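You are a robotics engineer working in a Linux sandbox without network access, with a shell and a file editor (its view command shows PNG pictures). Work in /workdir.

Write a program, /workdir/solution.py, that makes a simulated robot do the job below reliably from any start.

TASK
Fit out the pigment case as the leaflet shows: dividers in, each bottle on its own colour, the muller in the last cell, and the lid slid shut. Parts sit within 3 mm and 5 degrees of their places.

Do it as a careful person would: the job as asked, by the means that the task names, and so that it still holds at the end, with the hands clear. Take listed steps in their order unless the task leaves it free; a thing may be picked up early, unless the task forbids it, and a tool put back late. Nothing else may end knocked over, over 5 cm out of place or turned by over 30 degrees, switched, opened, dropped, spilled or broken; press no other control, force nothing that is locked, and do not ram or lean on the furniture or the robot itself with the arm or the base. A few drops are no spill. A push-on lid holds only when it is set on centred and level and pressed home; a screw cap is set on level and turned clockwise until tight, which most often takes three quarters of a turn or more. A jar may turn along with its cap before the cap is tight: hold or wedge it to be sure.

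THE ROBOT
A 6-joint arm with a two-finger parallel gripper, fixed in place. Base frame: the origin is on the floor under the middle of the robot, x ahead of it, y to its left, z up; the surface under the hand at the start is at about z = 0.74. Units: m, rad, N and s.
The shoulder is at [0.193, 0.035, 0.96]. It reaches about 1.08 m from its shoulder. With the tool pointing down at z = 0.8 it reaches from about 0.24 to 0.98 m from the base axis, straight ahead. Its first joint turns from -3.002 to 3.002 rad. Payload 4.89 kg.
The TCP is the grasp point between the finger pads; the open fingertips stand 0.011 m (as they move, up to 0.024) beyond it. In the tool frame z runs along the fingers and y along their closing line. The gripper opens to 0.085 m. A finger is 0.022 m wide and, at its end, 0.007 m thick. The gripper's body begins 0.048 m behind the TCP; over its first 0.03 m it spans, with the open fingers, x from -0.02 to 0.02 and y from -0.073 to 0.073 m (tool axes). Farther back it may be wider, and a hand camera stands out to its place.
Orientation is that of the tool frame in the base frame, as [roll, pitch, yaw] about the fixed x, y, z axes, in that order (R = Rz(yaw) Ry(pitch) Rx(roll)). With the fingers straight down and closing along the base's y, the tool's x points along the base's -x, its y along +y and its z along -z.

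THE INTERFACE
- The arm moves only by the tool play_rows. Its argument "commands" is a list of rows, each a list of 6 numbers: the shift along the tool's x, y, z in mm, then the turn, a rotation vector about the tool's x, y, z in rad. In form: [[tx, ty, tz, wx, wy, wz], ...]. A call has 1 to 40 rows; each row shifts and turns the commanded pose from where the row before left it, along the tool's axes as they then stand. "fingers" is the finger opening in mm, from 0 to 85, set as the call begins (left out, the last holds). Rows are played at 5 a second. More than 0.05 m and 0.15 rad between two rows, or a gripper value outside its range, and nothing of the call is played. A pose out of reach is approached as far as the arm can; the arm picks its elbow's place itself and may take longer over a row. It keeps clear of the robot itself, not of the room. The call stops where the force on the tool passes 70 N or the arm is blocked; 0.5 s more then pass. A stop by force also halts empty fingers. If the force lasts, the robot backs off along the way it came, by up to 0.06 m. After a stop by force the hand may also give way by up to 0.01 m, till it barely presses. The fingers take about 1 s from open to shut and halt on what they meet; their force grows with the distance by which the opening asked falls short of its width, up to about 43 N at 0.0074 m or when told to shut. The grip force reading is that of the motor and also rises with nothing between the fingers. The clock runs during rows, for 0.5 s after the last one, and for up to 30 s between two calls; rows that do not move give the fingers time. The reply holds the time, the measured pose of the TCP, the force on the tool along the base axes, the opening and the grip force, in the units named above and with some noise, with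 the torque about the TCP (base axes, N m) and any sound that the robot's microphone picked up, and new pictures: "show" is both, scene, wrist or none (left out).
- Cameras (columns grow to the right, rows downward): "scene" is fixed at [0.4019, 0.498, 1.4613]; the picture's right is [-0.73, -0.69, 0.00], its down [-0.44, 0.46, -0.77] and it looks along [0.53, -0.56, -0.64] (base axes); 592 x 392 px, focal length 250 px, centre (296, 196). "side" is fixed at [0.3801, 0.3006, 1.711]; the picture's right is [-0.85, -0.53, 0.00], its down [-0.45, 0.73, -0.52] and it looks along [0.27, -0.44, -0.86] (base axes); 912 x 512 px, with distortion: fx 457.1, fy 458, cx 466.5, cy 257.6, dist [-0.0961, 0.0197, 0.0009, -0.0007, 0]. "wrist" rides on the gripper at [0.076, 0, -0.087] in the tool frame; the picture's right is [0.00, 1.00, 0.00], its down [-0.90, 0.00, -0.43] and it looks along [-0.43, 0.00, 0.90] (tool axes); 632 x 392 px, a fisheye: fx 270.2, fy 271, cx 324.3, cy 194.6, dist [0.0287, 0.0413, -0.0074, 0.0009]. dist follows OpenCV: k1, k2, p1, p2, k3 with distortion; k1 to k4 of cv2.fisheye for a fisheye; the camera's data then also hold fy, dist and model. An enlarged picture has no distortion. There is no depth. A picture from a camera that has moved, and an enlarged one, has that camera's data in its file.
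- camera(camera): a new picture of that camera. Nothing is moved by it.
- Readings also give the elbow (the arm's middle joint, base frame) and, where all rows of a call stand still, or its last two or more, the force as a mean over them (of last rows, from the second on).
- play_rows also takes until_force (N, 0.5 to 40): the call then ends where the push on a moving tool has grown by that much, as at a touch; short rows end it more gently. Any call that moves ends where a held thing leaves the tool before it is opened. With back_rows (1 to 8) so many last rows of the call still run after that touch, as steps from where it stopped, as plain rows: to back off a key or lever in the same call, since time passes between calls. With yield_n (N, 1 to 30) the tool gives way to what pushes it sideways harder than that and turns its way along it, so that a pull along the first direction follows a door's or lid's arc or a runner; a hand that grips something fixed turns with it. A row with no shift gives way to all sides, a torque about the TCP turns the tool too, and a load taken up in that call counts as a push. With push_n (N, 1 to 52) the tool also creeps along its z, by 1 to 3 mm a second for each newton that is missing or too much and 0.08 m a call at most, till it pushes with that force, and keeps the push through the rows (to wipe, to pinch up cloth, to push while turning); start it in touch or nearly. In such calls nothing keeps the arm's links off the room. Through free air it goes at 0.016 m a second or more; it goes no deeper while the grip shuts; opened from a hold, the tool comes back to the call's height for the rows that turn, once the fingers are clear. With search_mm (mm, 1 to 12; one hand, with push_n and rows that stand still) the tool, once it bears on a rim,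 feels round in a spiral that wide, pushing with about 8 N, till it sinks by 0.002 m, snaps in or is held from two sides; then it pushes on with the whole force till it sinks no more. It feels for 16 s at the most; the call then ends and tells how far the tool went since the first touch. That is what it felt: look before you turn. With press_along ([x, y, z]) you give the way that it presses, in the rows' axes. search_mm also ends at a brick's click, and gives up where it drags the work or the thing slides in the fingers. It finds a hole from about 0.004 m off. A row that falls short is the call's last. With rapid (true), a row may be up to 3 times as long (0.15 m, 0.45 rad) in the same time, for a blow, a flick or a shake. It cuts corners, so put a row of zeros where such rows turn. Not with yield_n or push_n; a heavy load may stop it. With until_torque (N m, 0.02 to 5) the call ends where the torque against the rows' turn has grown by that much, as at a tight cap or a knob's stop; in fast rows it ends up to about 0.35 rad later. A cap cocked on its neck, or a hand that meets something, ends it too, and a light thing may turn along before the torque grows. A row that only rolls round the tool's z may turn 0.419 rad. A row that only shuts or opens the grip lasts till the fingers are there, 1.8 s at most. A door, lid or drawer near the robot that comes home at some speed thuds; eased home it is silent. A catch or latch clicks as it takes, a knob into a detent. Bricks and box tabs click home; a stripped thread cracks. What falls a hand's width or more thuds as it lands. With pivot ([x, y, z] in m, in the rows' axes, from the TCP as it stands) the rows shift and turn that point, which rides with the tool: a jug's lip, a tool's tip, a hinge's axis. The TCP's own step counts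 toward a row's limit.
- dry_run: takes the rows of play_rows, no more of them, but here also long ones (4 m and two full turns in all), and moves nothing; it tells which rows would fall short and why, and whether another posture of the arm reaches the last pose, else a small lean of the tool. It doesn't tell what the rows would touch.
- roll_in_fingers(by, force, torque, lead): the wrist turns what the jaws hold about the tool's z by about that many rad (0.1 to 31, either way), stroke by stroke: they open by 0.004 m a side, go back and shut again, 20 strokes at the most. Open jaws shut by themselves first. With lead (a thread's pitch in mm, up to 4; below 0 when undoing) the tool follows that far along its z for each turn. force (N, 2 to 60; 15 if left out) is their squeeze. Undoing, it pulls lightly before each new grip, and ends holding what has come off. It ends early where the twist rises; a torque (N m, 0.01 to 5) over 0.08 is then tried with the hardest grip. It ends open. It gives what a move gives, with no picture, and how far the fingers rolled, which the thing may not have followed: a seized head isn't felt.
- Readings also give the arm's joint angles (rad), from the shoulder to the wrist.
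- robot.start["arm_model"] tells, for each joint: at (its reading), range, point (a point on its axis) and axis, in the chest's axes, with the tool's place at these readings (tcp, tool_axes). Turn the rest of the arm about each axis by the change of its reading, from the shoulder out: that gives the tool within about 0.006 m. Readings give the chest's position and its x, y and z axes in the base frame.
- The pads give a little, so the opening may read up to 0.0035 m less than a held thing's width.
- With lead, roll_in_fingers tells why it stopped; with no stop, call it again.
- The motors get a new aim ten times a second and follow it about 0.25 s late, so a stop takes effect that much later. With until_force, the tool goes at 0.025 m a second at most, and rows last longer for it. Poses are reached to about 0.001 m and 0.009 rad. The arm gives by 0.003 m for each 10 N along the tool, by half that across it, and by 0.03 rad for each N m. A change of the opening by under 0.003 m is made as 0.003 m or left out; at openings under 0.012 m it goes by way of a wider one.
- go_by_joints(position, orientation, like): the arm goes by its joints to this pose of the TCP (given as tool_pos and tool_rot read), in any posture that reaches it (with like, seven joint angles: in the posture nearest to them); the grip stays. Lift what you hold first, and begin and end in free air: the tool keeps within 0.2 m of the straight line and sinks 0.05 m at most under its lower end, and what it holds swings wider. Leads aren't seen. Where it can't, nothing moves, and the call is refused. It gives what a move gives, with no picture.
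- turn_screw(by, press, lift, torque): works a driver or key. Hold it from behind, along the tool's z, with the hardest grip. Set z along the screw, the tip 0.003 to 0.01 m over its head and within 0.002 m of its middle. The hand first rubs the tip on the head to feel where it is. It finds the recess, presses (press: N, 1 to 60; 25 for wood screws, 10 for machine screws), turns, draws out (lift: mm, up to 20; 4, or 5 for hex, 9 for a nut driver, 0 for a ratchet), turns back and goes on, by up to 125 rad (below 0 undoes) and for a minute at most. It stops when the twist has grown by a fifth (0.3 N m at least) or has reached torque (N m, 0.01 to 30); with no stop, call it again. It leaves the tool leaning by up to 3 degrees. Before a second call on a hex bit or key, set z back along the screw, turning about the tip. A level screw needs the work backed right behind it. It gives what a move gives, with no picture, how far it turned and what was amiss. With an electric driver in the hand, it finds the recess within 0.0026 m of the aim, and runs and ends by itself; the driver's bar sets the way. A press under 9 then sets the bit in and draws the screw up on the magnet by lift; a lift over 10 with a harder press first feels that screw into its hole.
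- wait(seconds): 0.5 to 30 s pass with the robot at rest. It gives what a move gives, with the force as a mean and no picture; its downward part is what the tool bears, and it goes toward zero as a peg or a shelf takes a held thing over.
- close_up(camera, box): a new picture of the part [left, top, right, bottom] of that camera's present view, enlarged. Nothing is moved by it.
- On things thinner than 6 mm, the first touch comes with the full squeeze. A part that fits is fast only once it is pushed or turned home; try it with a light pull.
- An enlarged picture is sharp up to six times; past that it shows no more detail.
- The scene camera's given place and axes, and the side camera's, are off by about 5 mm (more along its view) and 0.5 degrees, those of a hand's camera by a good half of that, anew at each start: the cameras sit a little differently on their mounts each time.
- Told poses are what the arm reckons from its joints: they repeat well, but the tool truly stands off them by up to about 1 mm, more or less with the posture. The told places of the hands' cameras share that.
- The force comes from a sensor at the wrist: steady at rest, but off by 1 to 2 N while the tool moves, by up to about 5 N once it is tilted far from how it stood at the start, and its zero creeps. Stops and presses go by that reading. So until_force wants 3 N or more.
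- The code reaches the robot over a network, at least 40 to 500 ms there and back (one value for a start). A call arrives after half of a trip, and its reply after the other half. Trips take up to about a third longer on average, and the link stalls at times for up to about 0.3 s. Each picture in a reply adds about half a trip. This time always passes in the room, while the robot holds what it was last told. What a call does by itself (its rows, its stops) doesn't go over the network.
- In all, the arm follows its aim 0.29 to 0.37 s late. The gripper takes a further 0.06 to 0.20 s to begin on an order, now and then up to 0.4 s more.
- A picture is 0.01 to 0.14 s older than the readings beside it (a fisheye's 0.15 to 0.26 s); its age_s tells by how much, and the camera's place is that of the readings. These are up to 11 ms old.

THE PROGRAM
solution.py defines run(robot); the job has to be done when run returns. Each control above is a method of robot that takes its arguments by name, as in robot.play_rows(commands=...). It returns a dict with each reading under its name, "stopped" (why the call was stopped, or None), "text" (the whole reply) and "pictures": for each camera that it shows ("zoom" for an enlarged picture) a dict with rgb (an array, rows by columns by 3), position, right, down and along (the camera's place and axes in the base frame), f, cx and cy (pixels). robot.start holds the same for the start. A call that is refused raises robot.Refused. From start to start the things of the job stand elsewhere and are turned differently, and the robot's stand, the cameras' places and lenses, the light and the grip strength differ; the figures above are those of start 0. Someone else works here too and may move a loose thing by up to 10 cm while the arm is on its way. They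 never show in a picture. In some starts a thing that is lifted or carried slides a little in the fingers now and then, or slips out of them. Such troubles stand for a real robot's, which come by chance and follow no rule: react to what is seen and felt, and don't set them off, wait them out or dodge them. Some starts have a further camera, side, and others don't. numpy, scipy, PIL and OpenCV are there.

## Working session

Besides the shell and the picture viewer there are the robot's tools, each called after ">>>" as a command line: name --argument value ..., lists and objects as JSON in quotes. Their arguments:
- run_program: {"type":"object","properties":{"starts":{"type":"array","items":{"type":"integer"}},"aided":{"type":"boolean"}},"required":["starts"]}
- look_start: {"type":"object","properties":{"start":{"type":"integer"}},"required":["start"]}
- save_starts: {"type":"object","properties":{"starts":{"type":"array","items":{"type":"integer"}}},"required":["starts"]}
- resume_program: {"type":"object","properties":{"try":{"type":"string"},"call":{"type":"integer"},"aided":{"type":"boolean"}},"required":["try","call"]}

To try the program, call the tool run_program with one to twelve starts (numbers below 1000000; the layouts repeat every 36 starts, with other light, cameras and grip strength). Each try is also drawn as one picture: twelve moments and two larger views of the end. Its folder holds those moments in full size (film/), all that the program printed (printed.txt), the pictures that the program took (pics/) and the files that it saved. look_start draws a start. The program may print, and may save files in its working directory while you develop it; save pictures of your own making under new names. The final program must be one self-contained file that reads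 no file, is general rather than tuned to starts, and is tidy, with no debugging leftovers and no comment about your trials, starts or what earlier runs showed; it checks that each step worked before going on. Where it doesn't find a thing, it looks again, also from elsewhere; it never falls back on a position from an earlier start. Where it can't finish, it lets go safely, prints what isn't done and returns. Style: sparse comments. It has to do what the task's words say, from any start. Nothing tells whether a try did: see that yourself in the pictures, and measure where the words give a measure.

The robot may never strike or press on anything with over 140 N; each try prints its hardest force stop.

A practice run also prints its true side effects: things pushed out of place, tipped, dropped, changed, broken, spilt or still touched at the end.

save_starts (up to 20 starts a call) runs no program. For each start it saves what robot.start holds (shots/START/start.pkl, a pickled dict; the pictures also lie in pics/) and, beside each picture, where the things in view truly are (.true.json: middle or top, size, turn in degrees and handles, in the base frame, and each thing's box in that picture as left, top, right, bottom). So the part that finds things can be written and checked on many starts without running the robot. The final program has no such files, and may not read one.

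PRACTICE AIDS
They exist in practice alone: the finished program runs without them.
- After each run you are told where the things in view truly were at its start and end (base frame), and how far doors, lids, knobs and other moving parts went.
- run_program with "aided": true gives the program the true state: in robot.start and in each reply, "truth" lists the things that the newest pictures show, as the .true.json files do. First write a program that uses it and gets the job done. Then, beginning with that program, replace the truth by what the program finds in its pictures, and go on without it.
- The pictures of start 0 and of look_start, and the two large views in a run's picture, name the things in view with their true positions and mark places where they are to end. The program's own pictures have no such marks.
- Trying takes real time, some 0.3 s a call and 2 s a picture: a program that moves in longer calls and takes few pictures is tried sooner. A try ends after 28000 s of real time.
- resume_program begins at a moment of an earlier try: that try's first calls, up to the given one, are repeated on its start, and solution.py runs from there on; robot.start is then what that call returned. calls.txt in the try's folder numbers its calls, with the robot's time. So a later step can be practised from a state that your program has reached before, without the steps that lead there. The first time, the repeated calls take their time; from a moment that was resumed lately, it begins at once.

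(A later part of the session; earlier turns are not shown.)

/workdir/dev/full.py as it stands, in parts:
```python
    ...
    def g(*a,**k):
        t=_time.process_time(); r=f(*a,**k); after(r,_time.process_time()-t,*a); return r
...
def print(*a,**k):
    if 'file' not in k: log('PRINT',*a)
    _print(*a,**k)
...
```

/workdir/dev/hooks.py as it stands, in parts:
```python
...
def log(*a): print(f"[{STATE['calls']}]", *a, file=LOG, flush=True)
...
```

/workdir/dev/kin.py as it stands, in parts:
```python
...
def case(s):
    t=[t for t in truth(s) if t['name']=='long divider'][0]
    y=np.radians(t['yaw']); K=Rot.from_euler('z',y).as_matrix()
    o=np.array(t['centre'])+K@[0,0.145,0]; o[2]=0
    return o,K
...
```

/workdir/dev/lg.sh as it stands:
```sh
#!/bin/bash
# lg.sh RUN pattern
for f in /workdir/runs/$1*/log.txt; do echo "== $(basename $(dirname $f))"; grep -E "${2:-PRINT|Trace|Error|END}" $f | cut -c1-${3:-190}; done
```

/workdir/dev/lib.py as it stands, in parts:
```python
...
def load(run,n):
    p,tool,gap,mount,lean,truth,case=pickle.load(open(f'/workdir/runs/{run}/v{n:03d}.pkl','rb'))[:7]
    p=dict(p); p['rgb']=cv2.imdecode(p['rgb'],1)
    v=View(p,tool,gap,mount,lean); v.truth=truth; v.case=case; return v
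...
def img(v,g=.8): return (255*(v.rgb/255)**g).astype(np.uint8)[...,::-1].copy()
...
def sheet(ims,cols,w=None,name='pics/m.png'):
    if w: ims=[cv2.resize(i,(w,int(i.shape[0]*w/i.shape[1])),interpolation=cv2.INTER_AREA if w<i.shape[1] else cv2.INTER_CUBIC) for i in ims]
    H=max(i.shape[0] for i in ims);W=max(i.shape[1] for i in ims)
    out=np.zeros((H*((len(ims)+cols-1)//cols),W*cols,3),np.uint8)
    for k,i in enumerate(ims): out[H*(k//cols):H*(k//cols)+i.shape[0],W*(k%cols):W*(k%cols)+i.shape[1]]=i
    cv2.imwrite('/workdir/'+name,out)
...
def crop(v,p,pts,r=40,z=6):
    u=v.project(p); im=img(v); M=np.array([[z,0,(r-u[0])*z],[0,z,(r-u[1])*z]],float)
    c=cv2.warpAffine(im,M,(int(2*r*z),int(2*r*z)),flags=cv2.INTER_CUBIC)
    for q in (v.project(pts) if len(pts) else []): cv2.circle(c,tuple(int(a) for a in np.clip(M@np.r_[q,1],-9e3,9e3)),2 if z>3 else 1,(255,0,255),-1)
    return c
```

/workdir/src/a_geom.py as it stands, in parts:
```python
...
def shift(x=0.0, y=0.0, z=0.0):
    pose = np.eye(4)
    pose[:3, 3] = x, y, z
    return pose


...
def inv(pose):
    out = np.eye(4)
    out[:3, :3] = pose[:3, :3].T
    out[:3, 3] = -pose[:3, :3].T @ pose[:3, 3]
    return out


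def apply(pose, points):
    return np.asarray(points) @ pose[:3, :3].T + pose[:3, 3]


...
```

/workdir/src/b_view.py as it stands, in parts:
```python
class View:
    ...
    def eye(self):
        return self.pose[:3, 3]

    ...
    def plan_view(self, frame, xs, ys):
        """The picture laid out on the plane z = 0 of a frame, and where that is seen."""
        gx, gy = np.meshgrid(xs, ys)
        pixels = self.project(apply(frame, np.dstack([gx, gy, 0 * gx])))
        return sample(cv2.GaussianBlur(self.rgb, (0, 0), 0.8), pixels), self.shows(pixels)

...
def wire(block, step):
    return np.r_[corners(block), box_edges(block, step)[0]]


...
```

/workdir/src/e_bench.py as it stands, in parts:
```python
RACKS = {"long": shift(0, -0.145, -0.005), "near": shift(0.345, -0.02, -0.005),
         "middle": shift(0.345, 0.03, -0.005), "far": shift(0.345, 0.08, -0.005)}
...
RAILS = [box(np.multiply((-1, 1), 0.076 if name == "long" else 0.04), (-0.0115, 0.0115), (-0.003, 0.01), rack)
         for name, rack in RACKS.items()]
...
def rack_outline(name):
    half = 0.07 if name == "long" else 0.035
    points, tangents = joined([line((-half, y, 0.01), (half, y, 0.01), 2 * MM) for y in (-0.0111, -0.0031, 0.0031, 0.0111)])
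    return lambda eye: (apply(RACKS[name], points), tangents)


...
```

View /workdir/runs/019_start36/film.png

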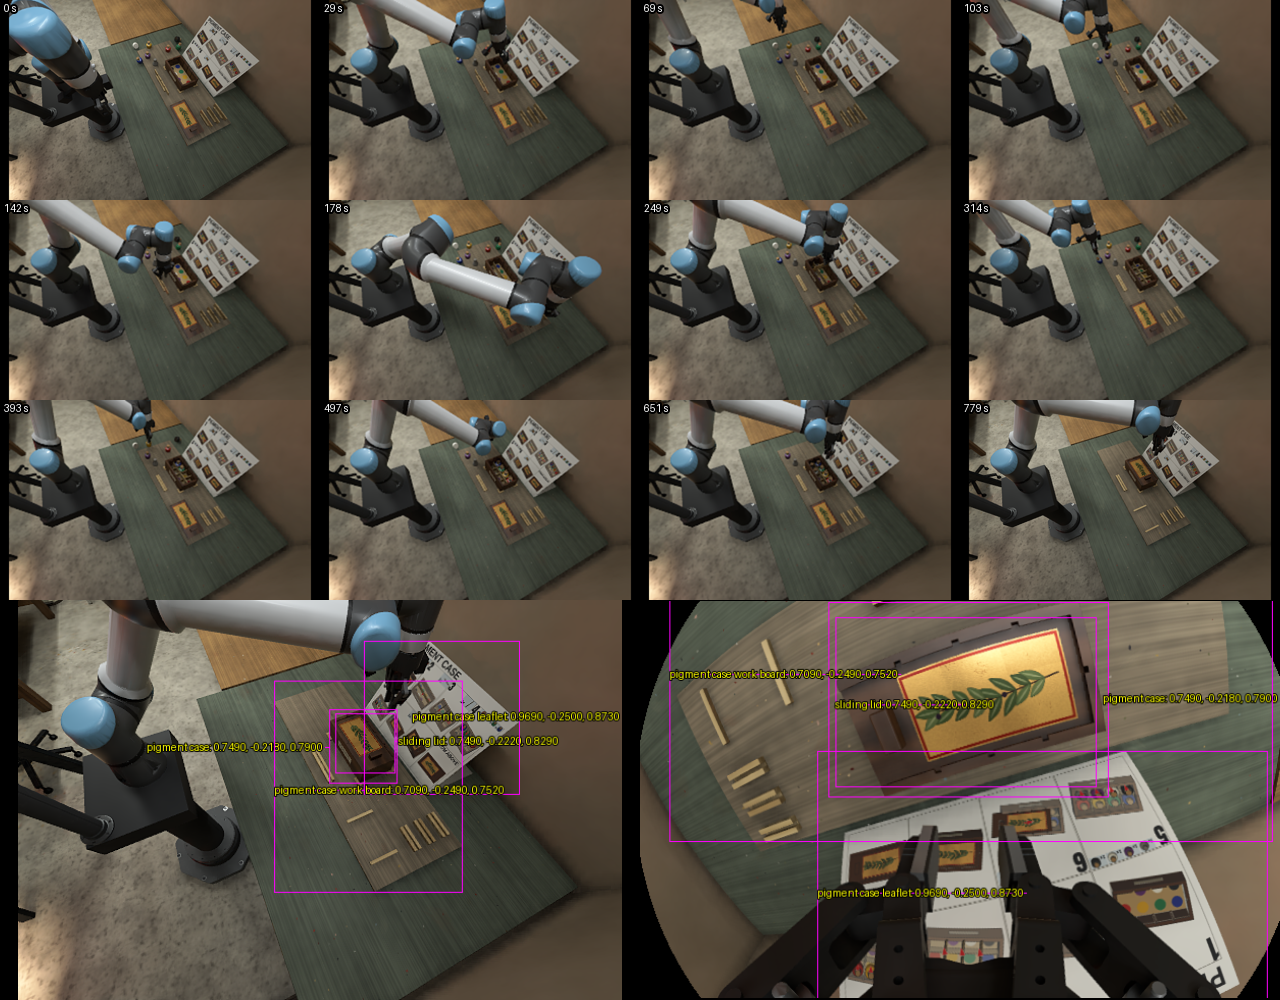

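```bash
cd /workdir; grep -A22 'PLAN lid' runs/019_start36/log.txt | cut -c1-200 | grep -v view; dev/lg.sh 019 'END'; grep -B1 'place is not seen' runs/019*/log.txt | grep SIGHT | cut -c1-230; grep -E 'PLAN|SIGHT|PRINT|FIND short' runs/019_start38/log.txt | sed -n 5,18p | cut -c1-220
```

```text
[304] PLAN lid w 0.018 cost 0.0 rel tilt 0 pick tilt 1 to [ 3.   0.  59.7] 0 0.2s
[305]    . play_rows 13 {'fingers': 36.0} [0.6285, -0.5872, 0.8714] F [0.44, 0.5, -0.22] T [-0.12, 0.04, -0.01] g 0.036 0.1 
[306]   confirm1 lid 1.34 (np.float64(0.84), 0.85) at [ 291.39 -120.01   12.75] tilt 0.5 ERR [ 0.12 -0.24 -0.42] ttilt 0
[307]    . play_rows 8 {'until_force': 5} [0.6281, -0.5865, 0.8121] F [0.6, 0.01, 0.04] T [-0.04, 0.12, 0.0] g 0.036 0.0 
[308]    . play_rows 4 {'until_force': 5} [0.6285, -0.5869, 0.7922] F [0.18, 0.31, 0.25] T [-0.05, 0.01, -0.01] g 0.036 0.1 
[309]    . play_rows 4 {'fingers': 0.0} [0.6285, -0.5868, 0.7922] F [0.14, 0.3, 0.43] T [-0.05, 0.01, -0.01] g 0.0179 41.9 
[310]    . play_rows 6 {} [0.6285, -0.5869, 0.8099] F [0.79, 0.32, -1.64] T [-0.15, 0.08, -0.01] g 0.0179 41.1 
[311]    . play_rows 24 {} [0.7492, -0.5254, 0.8486] F [0.42, 0.07, -0.74] T [-0.11, 0.0, -0.02] g 0.0179 41.1 
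[313] SIGHT lid slid [-0.02  0.4  -0.62 -9.67  3.51 -7.49] case [0. 0. 0.] [0.88, 0.88] at [228.99  -0.13  71.06] tilt 0.7 ERR [-0.85 -0.13  0.89] ttilt 1
[314]    . play_rows 3 {} [0.7486, -0.5266, 0.8485] F [0.67, 0.15, -0.85] T [-0.13, 0.05, 0.0] g 0.0179 41.5 
[315]    . play_rows 3 {} [0.749, -0.5268, 0.8506] F [0.49, 0.12, -1.28] T [-0.04, 0.08, -0.02] g 0.0179 41.6 
[316]    . play_rows 3 {} [0.7496, -0.5258, 0.8485] F [0.53, 0.4, -0.95] T [-0.13, 0.06, -0.02] g 0.0179 41.3 
[317]    . play_rows 3 {} [0.7493, -0.5266, 0.8512] F [0.21, 0.26, -0.98] T [-0.1, 0.0, -0.03] g 0.0179 41.7 
[318]    . play_rows 3 {} [0.7486, -0.5262, 0.8482] F [0.65, 0.15, -1.04] T [-0.08, 0.09, -0.02] g 0.0179 42.0 
[319]    . play_rows 18 {'until_force': 5} [0.749, -0.3, 0.8481] F [-0.3, 1.0, -0.3] T [-0.13, -0.08, 0.0] g 0.0179 41.9 ['stopped in row 16: the force on the tool']
[320]    . play_rows 4 {'fingers': 22.9} [0.7488, -0.3001, 0.848] F [0.08, 0.16, -0.38] T [0.01, -0.02, -0.02] g 0.0231 0.1 
[321]    . play_rows 5 {} [0.7486, -0.3002, 0.8682] F [0.28, 0.2, -0.7] T [-0.04, 0.0, -0.01] g 0.0231 0.0 
[322]    . play_rows 11 {'fingers': 30.0} [0.8009, -0.2401, 0.982] F [0.37, -0.07, -0.47] T [0.0, 0.02, -0.01] g 0.03 0.1 
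[323]   confirm1 lid 1.4 (np.float64(0.72), 0.97) at [ 4.08 -0.32 70.12] tilt 0.8 ERR [ 0.49 -1.22  0.95] ttilt 0
== 019_start36
[324] END cpu 73.711639827
== 019_start38
[278] END cpu 70.739739872
== 019_start40
[334] END cpu 68.513525221
== 019_start61
[405] END cpu 98.374803574
== 019_start65
[202] END cpu 42.566363724
runs/019_start38/log.txt-[89] SIGHT short divider slid [-0.04 -0.19  0.71 -2.25 -5.3   6.62] case [0. 0. 0.] [0.95, 0.95, 0.49] at [   0.49 -144.73   34.7 ] tilt 0.6 ERR [ 0.31  0.28 -0.24] ttilt 1
runs/019_start38/log.txt-[109] SIGHT short divider slid [ 0.75 -0.2   0.94 -0.82 -1.04  2.29] case [0. 0. 0.] [0.89, 0.89, 0.43] at [  -0.49 -145.11   35.27] tilt 0.3 ERR [-0.07  0.27 -0.67] ttilt 0
runs/019_start61/log.txt-[143] SIGHT short divider slid [-0.31  0.83 -0.07 -0.25 -1.5   3.55] case [0. 0. 0.] [0.71, 0.73, 0.45] at [   0.52 -144.95   29.19] tilt 0.1 ERR [-0.5  -0.26 -0.52] ttilt 1
runs/019_start65/log.txt-[151] SIGHT short divider slid [  0.64   1.34   1.41 -14.08 -21.03  -3.47] case [0. 0. 0.] [0.87, 0.58, 0.4] at [   0.93 -146.33   33.23] tilt 1.4 ERR [-1.    0.15 -1.27] ttilt 8
[89] SIGHT short divider slid [-0.04 -0.19  0.71 -2.25 -5.3   6.62] case [0. 0. 0.] [0.95, 0.95, 0.49] at [   0.49 -144.73   34.7 ] tilt 0.6 ERR [ 0.31  0.28 -0.24] ttilt 1
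[89] PRINT short divider: its place is not seen
[92] SIGHT short divider slid [ -0.13   0.69   2.27   2.47 -55.41  -4.26] case [0. 0. 0.] [0.81, 0.91, 1.0] at [343.9 -20.2  30.6] tilt 3.0 ERR [ 0.48  0.75 -1.34] ttilt 5
[100] FIND short divider at [345.29 -20.25  11.54] tilt 0.8 ERR [-0.57  0.36 -0.39] ttilt 0 1.9s
[100] PLAN short divider w 0.005 cost 2.5 rel tilt 15 pick tilt 15 to [   0. -145.   -5.] 0 0.4s
[109] SIGHT short divider slid [ 0.75 -0.2   0.94 -0.82 -1.04  2.29] case [0. 0. 0.] [0.89, 0.89, 0.43] at [  -0.49 -145.11   35.27] tilt 0.3 ERR [-0.07  0.27 -0.67] ttilt 0
[109] PRINT short divider: its place is not seen
[112] SIGHT short divider slid [-0.56 -0.11 -0.6   1.75 36.82 -2.87] case [0. 0. 0.] [0.95, 0.95, 0.94] at [345.65 -19.67  38.04] tilt 2.4 ERR [ 0.01 -0.    1.11] ttilt 0
[120] FIND short divider at [344.11 -20.13  11.73] tilt 0.8 ERR [-0.45  0.54 -0.21] ttilt 0 1.9s
[120] PLAN short divider w 0.005 cost 2.5 rel tilt 15 pick tilt 15 to [   0. -145.   -5.] 0 0.4s
[129] SIGHT short divider slid [ 0.11 -0.54  0.04 13.45 -2.8   0.8 ] case [0. 0. 0.] [0.98, 0.98, 0.55] at [  -0.28 -145.63   35.85] tilt 0.5 ERR [-0.59  0.06 -0.09] ttilt 0
[135] SIGHT short divider slid [ 0.29  0.5  -0.62  6.05 -2.35 -5.14] case [0. 0. 0.] [0.89, 0.87, 0.59] at [  -0.13 -143.68   30.71] tilt 0.4 ERR [-0.63 -0.1  -0.22] ttilt 1
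[141] SIGHT short divider slid [-0.22 -0.16  0.97 -4.54 11.25  1.84] case [0. 0. 0.] [0.93, 0.93, 0.62] at [  -0.51 -144.67   30.03] tilt 0.8 ERR [-0.63  0.29 -0.9 ] ttilt 1
[151] FIND short divider at [  -0.8  -145.24   11.73] tilt 0.4 ERR [-0.2   0.57 -0.2 ] ttilt 0 1.6s
```

```bash
cd /workdir && grep -B12 -A1 'PRINT short divider: stopped' runs/019_start38/log.txt | grep -v view | cut -c1-200; grep -E 'PLAN|FIND short' runs/019_start38/log.txt | tail -4 | cut -c1-200;  grep -B9 'PRINT short divider: the grip' runs/019_start38/log.txt | head -10| cut -c1-200; echo; grep -B12 -A1 'PRINT short divider: its' runs/019_start65/log.txt | grep -v view | cut -c1-200; grep SIGHT runs/019_start65/log.txt | tail -11 | cut -c1-200
cat > /tmp/q.py <<'E'
exec(open('dev/lib.py').read())
import re
def vw(run,call): return load(run,int(re.findall(rf'\[{call}\] view (\d+)',open(f'runs/{run}/log.txt').read())[0]))
ims=[]
for run,c in (('019_start38',109),('019_start65',151)):
    v=vw(run,c); pts=apply(v.case,rack_outline('long')(0)[0]); ims.append(crop(v,apply(v.tool,[.02,0,.03]),pts,200,2))
sheet(ims,4)
E
python3 /tmp/q.py; sed -n 2,3p /tmp/q.py >> dev/lib.py
```

```text
[169]   confirm2 short divider 1.49 (np.float64(0.94), 0.94) at [344.39  30.68  11.91] tilt 0.8 ERR [ 0.06  0.94 -0.02] ttilt 0
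[169]   confirm2 short divider 0.96 (np.float64(0.68), 0.57) at [345.38 -18.77   7.89] tilt 4.4 ERR [-49.4    0.06  -4.05] ttilt 0
[169] FIND short divider at [344.39  30.68  11.91] tilt 0.8 ERR [ 0.06  0.94 -0.02] ttilt 0 2.0s
[169] PLAN short divider w 0.005 cost 5.0 rel tilt 40 pick tilt 40 to [   0. -145.   -5.] 0 0.1s
[170]    . play_rows 33 {'fingers': 23.0} [0.8783, -0.5427, 0.8734] F [-0.2, -0.13, -0.97] T [-0.11, -0.02, 0.01] g 0.0228 0.1 
[171]   confirm1 short divider 1.44 (np.float64(0.84), 0.95) at [344.33  31.13  11.9 ] tilt 0.5 ERR [ 0.51  1.   -0.04] ttilt 0
[172]    . play_rows 8 {'until_force': 5} [0.8792, -0.543, 0.8116] F [-0.16, 0.29, -0.73] T [-0.08, -0.04, 0.04] g 0.0228 0.2 
[173]    . play_rows 5 {'until_force': 5} [0.879, -0.5559, 0.7964] F [-0.01, 0.53, -0.64] T [-0.06, 0.03, -0.02] g 0.0228 0.0 
[174]    . play_rows 4 {'fingers': 0.0} [0.879, -0.5559, 0.7964] F [0.05, 0.23, -0.45] T [-0.08, 0.03, -0.02] g 0.0048 38.4 
[175]    . play_rows 6 {} [0.8792, -0.556, 0.8145] F [-0.82, -0.29, -2.08] T [-0.16, -0.07, 0.04] g 0.0048 38.5 
[176]    . play_rows 40 {} [0.8046, -0.4615, 0.8911] F [0.0, 0.2, -0.4] T [-0.03, -0.02, 0.01] g 0.0 32.6 ['stopped in row 23: the held thing left the tool; the commanded pose is now the measured one'
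[176] PRINT short divider: stopped in row 23: the held thing left the tool; the commanded pose is now the measured one
[177]    . play_rows 10 {'fingers': 30.0} [0.7962, -0.3871, 1.0426] F [0.02, 1.06, -1.09] T [-0.17, 0.01, 0.0] g 0.0299 0.1 
[259] FIND short divider at [  -0.42 -148.14   15.33] tilt 12.9 ERR [-147.93  -52.82   -1.61] ttilt 0 2.1s
[259] PLAN short divider w 0.005 cost 0.0 rel tilt 0 pick tilt 13 to [0. 0. 0.] 0 0.7s
[270] FIND short divider at [  -0.02 -147.99   15.91] tilt 13.2 ERR [-147.78  -53.22   -1.02] ttilt 0 2.1s
[270] PLAN short divider w 0.005 cost 0.0 rel tilt 0 pick tilt 13 to [0. 0. 0.] 0 0.7s
[182] PLAN short divider w 0.005 cost 0.0 rel tilt 0 pick tilt 13 to [0. 0. 0.] 0 0.5s
[183]    . play_rows 16 {'fingers': 23.0} [0.6896, -0.2892, 0.8755] F [0.33, 1.63, -0.86] T [-0.29, 0.05, -0.06] g 0.0228 0.0 
[184] view 61
[184]   confirm1 short divider 1.36 (np.float64(0.94), 0.82) at [  -1.97 -146.39   14.49] tilt 11.2 ERR [-146.18  -51.28   -2.45] ttilt 0
[185]    . play_rows 8 {'until_force': 5} [0.6939, -0.2903, 0.8222] F [0.14, 1.56, -0.39] T [-0.23, 0.03, -0.03] g 0.0228 0.0 
[186]    . play_rows 5 {'until_force': 5} [0.6972, -0.2898, 0.8029] F [-0.38, 1.15, 0.32] T [-0.18, -0.04, -0.02] g 0.0228 0.1 
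[187]    . play_rows 4 {'fingers': 0.0} [0.6972, -0.2898, 0.8019] F [-0.27, 1.28, 0.17] T [-0.2, -0.06, -0.02] g 0.0 33.1 
[188]    . play_rows 4 {'fingers': 23.0} [0.6972, -0.2899, 0.8019] F [-0.27, 1.28, 0.16] T [-0.24, -0.02, -0.03] g 0.0228 0.1 
[189]    . play_rows 11 {} [0.6908, -0.2889, 0.8759] F [0.09, 1.07, -1.28] T [-0.19, -0.02, -0.04] g 0.0228 0.1 
[189] PRINT short divider: the grip missed

[143] FIND short divider at [345.04  80.03  11.6 ] tilt 0.6 ERR [0.4  1.07 0.1 ] ttilt 0 1.5s
[143] PLAN short divider w 0.005 cost 20 rel tilt 36 pick tilt 36 to [   0. -145.   -5.] 0 0.0s
[144]    . play_rows 18 {'fingers': 23.0} [0.9723, -0.3462, 0.878] F [0.14, -0.53, -1.56] T [-0.08, 0.0, 0.04] g 0.0228 0.1 
[145]   confirm1 short divider 1.53 (np.float64(0.93), 0.99) at [344.8   80.32  11.66] tilt 0.5 ERR [0.69 1.31 0.16] ttilt 0
[146]    . play_rows 8 {'until_force': 5} [0.9731, -0.3458, 0.8216] F [-0.44, -0.91, -1.29] T [-0.03, -0.08, 0.1] g 0.0228 0.1 
[147]    . play_rows 4 {'until_force': 5} [0.9753, -0.3575, 0.8054] F [-0.6, -1.17, -1.56] T [-0.02, -0.12, 0.14] g 0.0228 0.2 
[148]    . play_rows 4 {'fingers': 0.0} [0.9746, -0.3575, 0.8053] F [-3.23, -1.19, -1.22] T [-0.01, 0.17, 0.18] g 0.0054 34.6 
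[149]    . play_rows 6 {} [0.976, -0.3573, 0.823] F [0.3, -0.87, -2.0] T [-0.06, -0.01, 0.04] g 0.0051 34.7 
[150]    . play_rows 34 {} [0.7498, -0.013, 0.8291] F [-0.48, -1.68, -1.36] T [0.13, -0.05, 0.12] g 0.0051 34.7 
[151] SIGHT short divider slid [  0.64   1.34   1.41 -14.08 -21.03  -3.47] case [0. 0. 0.] [0.87, 0.58, 0.4] at [   0.93 -146.33   33.23] tilt 1.4 ERR [-1.    0.15 -1.27] ttilt 8
[151] PRINT short divider: its place is not seen
[152]    . play_rows 33 {} [0.8755, -0.3564, 0.8306] F [-0.18, -1.25, -1.08] T [0.06, -0.01, 0.08] g 0.0051 34.2 
[153] SIGHT short divider slid [  0.09   0.54   0.14  -9.71   0.58 -11.16] case [0. 0. 0.] [0.78, 0.71, 0.38] at [345.27 -21.4   35.83] tilt 0.8 ERR [-2.03 -0.17 -1.68] ttilt 9
[155] SIGHT short divider slid [  1.52  -0.06  -3.47  -8.24 -17.82  -9.34] case [0. 0. 0.] [0.61, 0.74, 1.0] at [343.57  29.33  38.41] tilt 1.0 ERR [-3.3   1.53  0.9 ] ttilt 10
[159] SIGHT short divider slid [ 0.2   0.23  0.07  9.07 -4.18  4.38] case [0. 0. 0.] [0.75, 0.75, 1.0] at [345.18  29.5   30.27] tilt 0.7 ERR [-3.13  1.93  0.77] ttilt 11
[165] SIGHT short divider slid [-0.09 -0.12 -0.09  6.25 -2.97  1.16] case [0. 0. 0.] [0.8, 0.82, 1.0] at [344.85  29.72  30.39] tilt 0.1 ERR [-2.91  2.25  0.89] ttilt 10
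[171] SIGHT short divider slid [ 0.16 -0.38  0.03  1.53 -1.6   1.84] case [0. 0. 0.] [0.78, 0.76, 1.0] at [345.04  29.95  30.41] tilt 0.1 ERR [-2.68  2.06  0.91] ttilt 10
[175] SIGHT short divider slid [  0.18  -0.49   0.26 -13.84   0.47  -6.32] case [0. 0. 0.] [0.8, 0.8, 0.4] at [345.34  28.69  30.26] tilt 0.7 ERR [-2.94  1.76  0.76] ttilt 10
[177] SIGHT short divider slid [  0.02  -0.38  -0.1  -10.69   0.66  -4.71] case [0. 0. 0.] [0.81, 0.81, 1.0] at [344.85  79.77  35.59] tilt 0.9 ERR [-2.86  1.26  1.08] ttilt 11
[183] SIGHT short divider slid [-0.52  0.4   0.15 13.05  3.73  4.82] case [0. 0. 0.] [0.78, 0.76, 1.0] at [344.66  79.66  30.09] tilt 0.6 ERR [-1.97  1.45  0.59] ttilt 11
[189] SIGHT short divider slid [ 0.17  0.48 -0.18 13.75  0.29  5.22] case [0. 0. 0.] [0.82, 0.81, 1.0] at [345.13  79.5   30.1 ] tilt 0.9 ERR [-2.13  1.98  0.59] ttilt 11
[195] SIGHT short divider slid [ 0.12  0.06  0.35  1.24 -0.44  2.48] case [0. 0. 0.] [0.79, 0.79, 1.0] at [346.01  80.17  29.72] tilt 0.0 ERR [-2.46  1.1   0.22] ttilt 10
[201] SIGHT short divider slid [-0.03 -0.    0.34 -0.51  1.57  2.43] case [0. 0. 0.] [0.84, 0.85, 0.43] at [344.74  78.42  29.61] tilt 0.1 ERR [-2.21  1.37  0.1 ] ttilt 10
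```

View /workdir/pics/m.png

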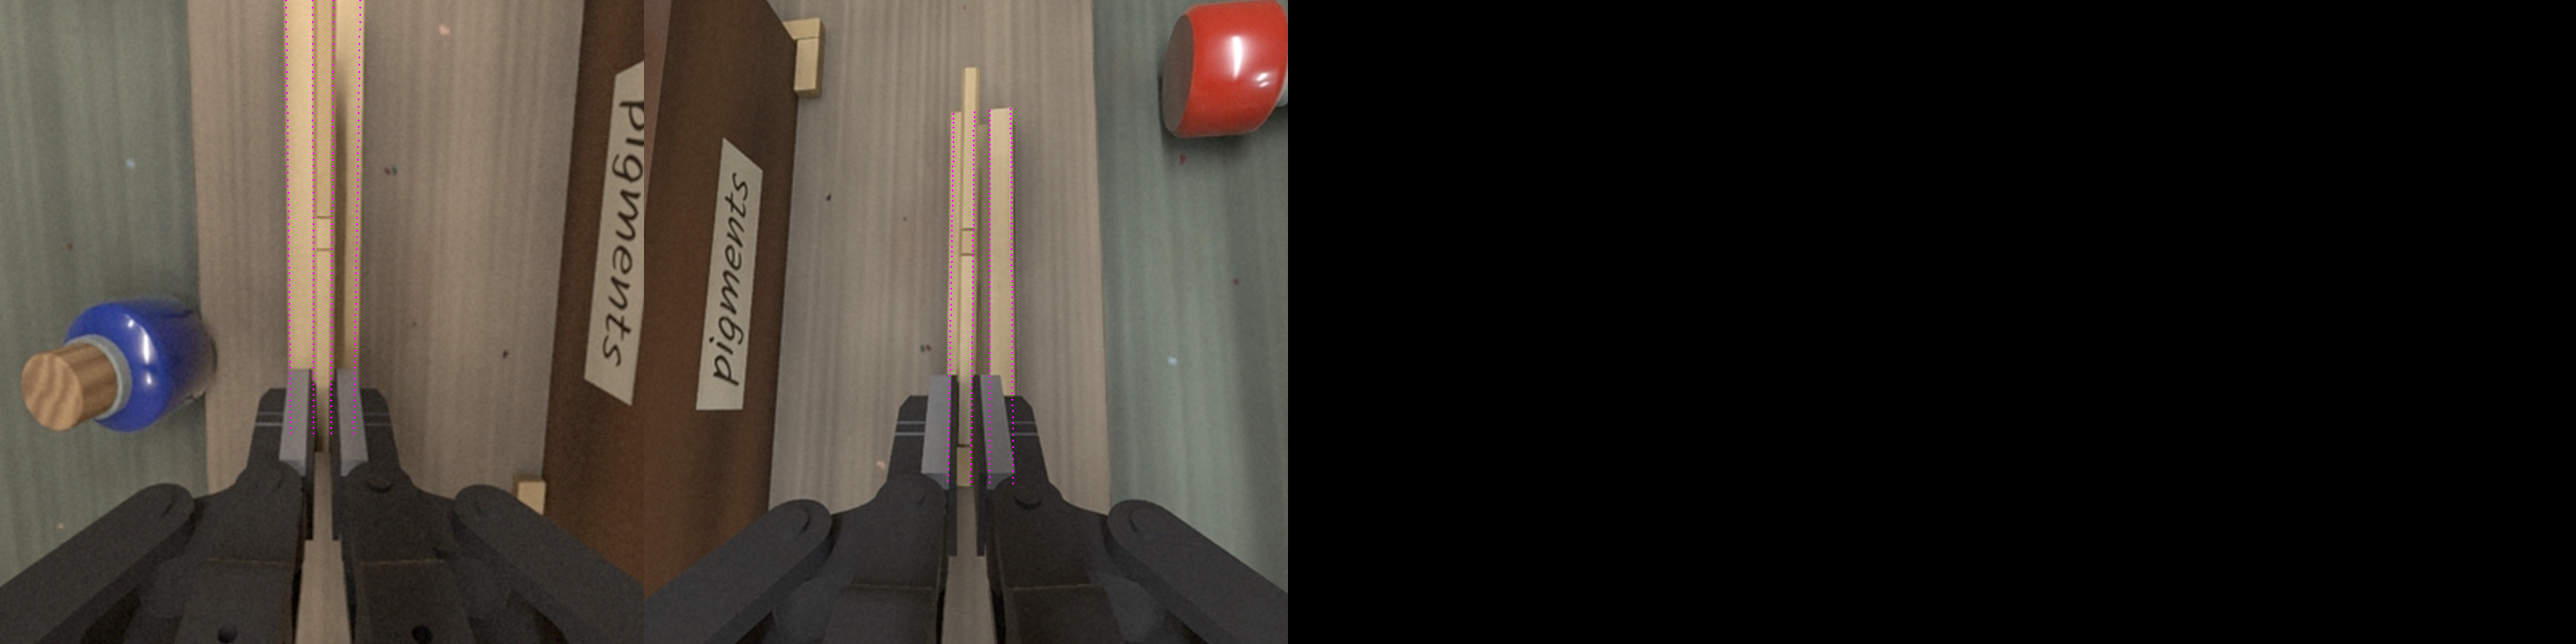

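```bash
cd /workdir && grep -E 'view|PLAN' runs/019_start38/log.txt | sed -n '/\[177\]/,/\[184\]/p;/\[178\]/,/\[184\]/p' | cut -c1-40 | tr '\n' ' '; grep view runs/019_start36/log.txt | tail -6 | tr '\n' ' '; cat > /tmp/q.py <<'E'
exec(open('dev/lib.py').read())
def prof(v,F,z,xs,ys):
    im,_=v.plan_view(v.case@F@shift(z=z),xs,ys); return im
ims=[]
for n in (59,60,61):
    v=load('019_start38',n); ys=np.arange(-.02,.02,.0001); im=prof(v,RACKS['long'],.010,np.arange(-.01,.05,.001),ys)
    p=np.log(im.mean((1,2))+20); g=np.abs(np.gradient(p)); pk=[i for i in range(1,len(g)-1) if g[i]>=g[i-1] and g[i]>g[i+1] and g[i]>.006]
    print(n,apply(inv(v.case@RACKS['long']),v.eye)*1000,[(round(ys[i]*1000,1),int(np.gradient(p)[i]*1000)) for i in pk if g[i]==g[max(0,i-4):i+5].max()].__repr__().replace('np.float64',''))
    ims.append(crop(v,apply(v.case@RACKS['long'],[0,0,.01]),apply(v.case,wire(RAILS[0],.004)),240,1.3))
import os
n=max(int(f[-7:-4]) for f in glob.glob('runs/019_start36/v*.pkl'))
for k in (1,2): v=load('019_start36',n-k); ims.append(cv2.resize(img(v),(624,624)))
v=load('019_start36',n-4); ims.append(cv2.resize(img(v),(624,624)))
sheet(ims,3)
E
python3 /tmp/q.py
```

```text
[178] view 58 [180] view 59 [182] view 60 [182] PLAN short divider w 0.005 cost 0. [184] view 61 [302] view 86 [304] view 87 [306] view 88 [312] view 89 [313] view 90 [323] view 91 59 [ 39.83 -62.34 254.9 ] [((-14.3), -35), ((-12.2), 75), ((-3.2), -37), ((0.8), -47), ((3.0), 73), ((12.0), -42)]
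60 [-104.19  -94.14  222.17] [((-16.9), -32), ((-12.8), 70), ((-3.8), -37), ((-1.4), -42), ((2.4), 72), ((11.4), -35)]
61 [-56.33 -34.6  206.01] [((-13.4), -26), ((-12.2), 87), ((-3.4), -50), ((1.4), -55), ((3.0), 101), ((11.8), -55)]
```

View /workdir/pics/m.png

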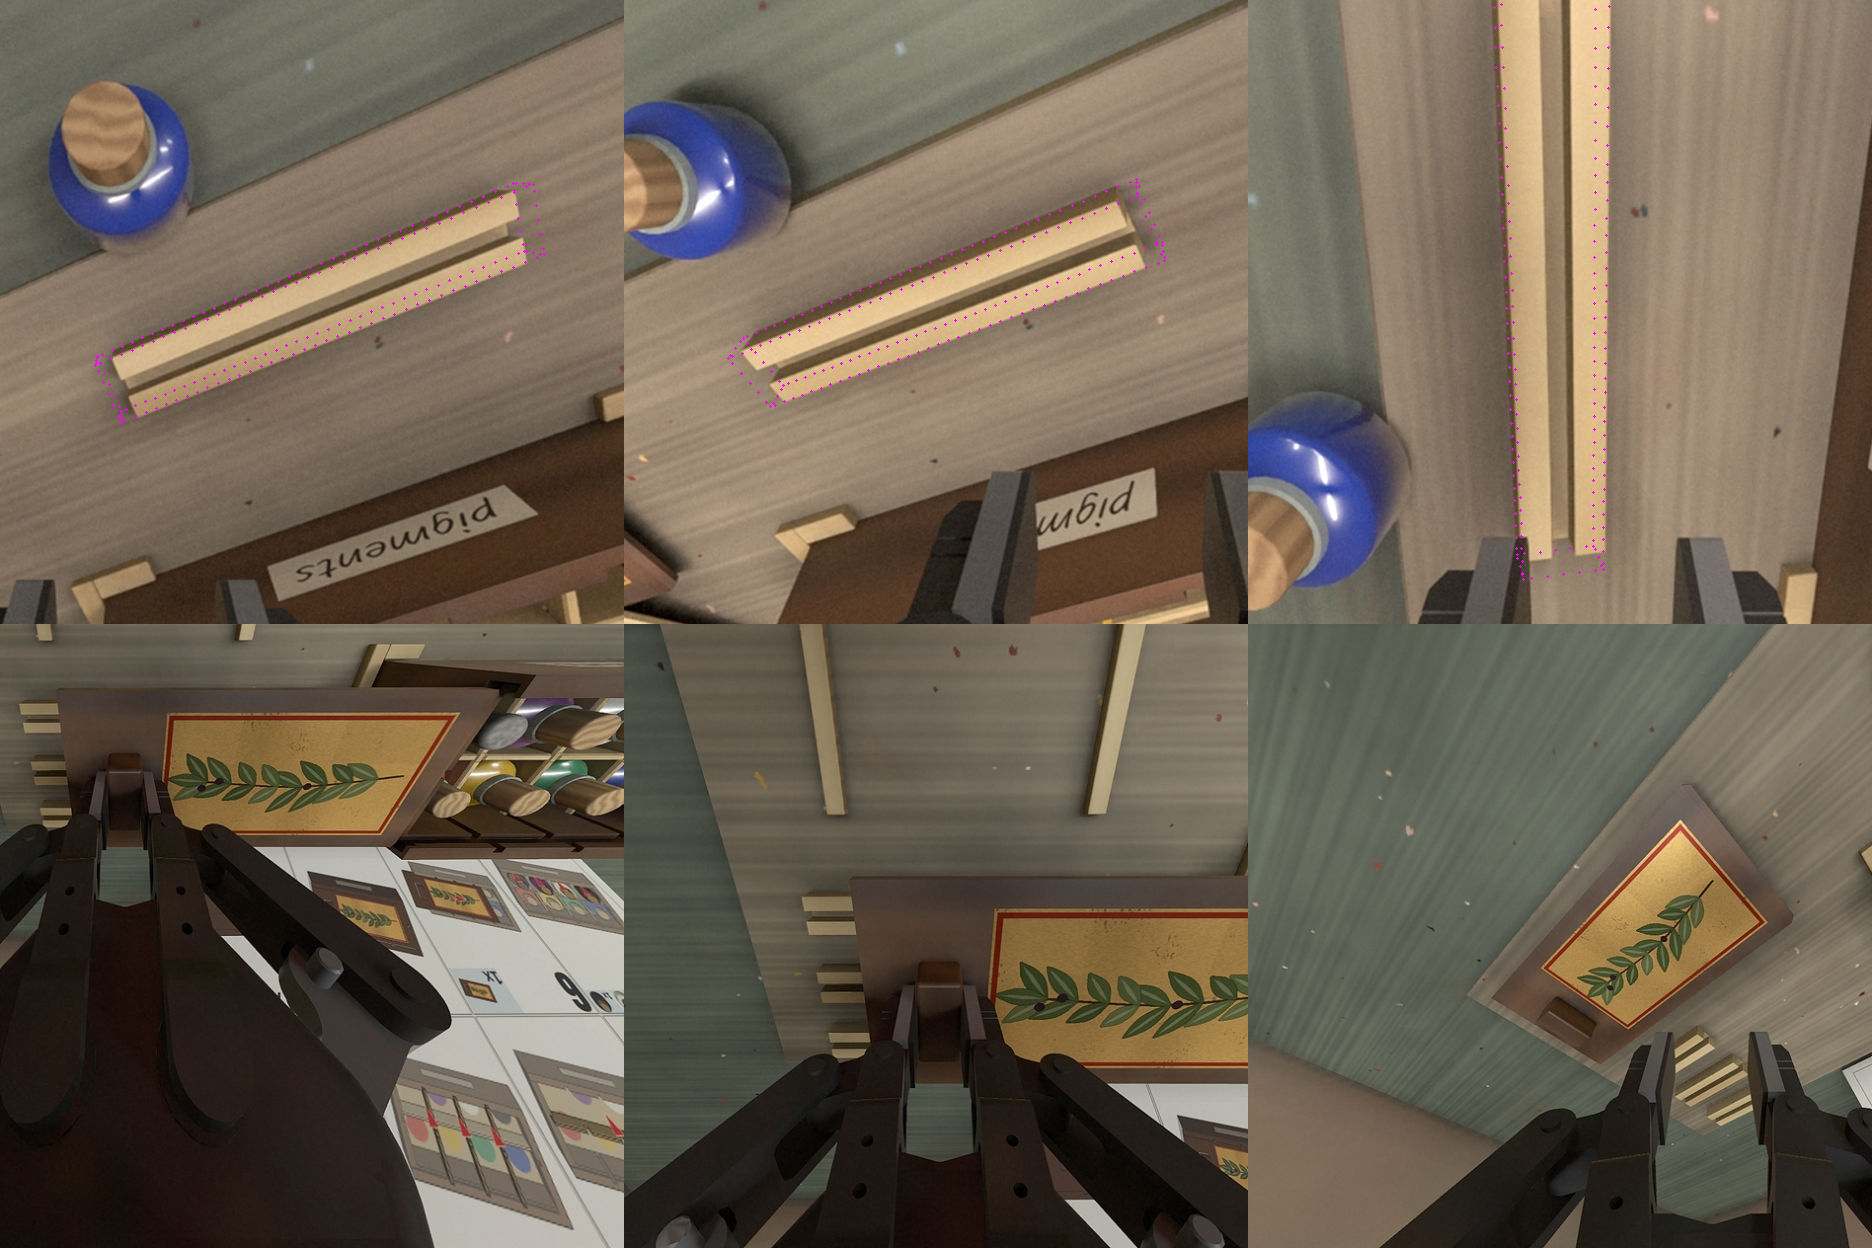

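```bash
cd /workdir && cat > /tmp/q.py <<'E'
exec(open('dev/lib.py').read())
def pk(v,F,z,xs,ys,ax,th=.006):
    im,_=v.plan_view(v.case@F@shift(z=z),xs,ys); c=(ys,xs)[ax]
    p=np.log(im.mean((1-ax,2))+20); d=np.gradient(p); g=np.abs(d)
    print(apply(inv(v.case@F),v.eye).round(3),' '.join(f'{c[i]*1000:.1f}({int(d[i]*1000)})' for i in range(1,len(g)-1) if g[i]>th and g[i]==g[max(0,i-6):i+7].max()))
v=load('019_start36',90); A=np.arange
pk(v,np.eye(4),0,A(.19,.39,.0001),A(-.1,-.085,.001),1,.015); pk(v,np.eye(4),0,A(.358,.362,.001),A(-.2,-.05,.0001),0,.015)
for run,c in (('019_start38',167),('019_start38',169),('019_start38',171),('018_start25',76)):
    v=vw(run,c); pk(v,RACKS['near'],.009,A(-.02,.02,.001),A(-.016,.016,.0001),0,.015); pk(v,RACKS['near'],.009,A(-.05,.05,.0001),A(-.009,-.005,.001),1,.015)
E
python3 /tmp/q.py
```

```text
[ 0.31 -0.08  0.18] 228.4(-41) 355.0(30) 364.6(-22)
[ 0.31 -0.08  0.18] -75.2(-74)
[-0.04 -0.1   0.22] -15.4(-22) -10.6(76) -1.6(-52) 0.4(-45) 4.7(79) 13.7(-56)
[-0.04 -0.1   0.22] -40.7(74) 40.1(-60)
[-0.12 -0.02  0.22] -11.0(55) -2.0(-106) -1.0(53) 4.1(79) 13.2(-98)
[-0.12 -0.02  0.22] -44.6(17) -40.3(50) 40.3(-34)
[-0.07  0.05  0.23] -11.1(63) -2.2(-130) -0.1(-46) 1.3(90) 4.2(61) 13.1(-133) 15.0(-83)
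[-0.07  0.05  0.23] -41.9(-17) -40.5(91) 39.8(-47)
[0.03 0.05 0.22] -12.2(53) -3.3(-103) -1.2(-19) 0.2(57) 3.1(56) 12.0(-107) 14.1(-55)
[0.03 0.05 0.22] -40.6(44) 40.0(-73)
```

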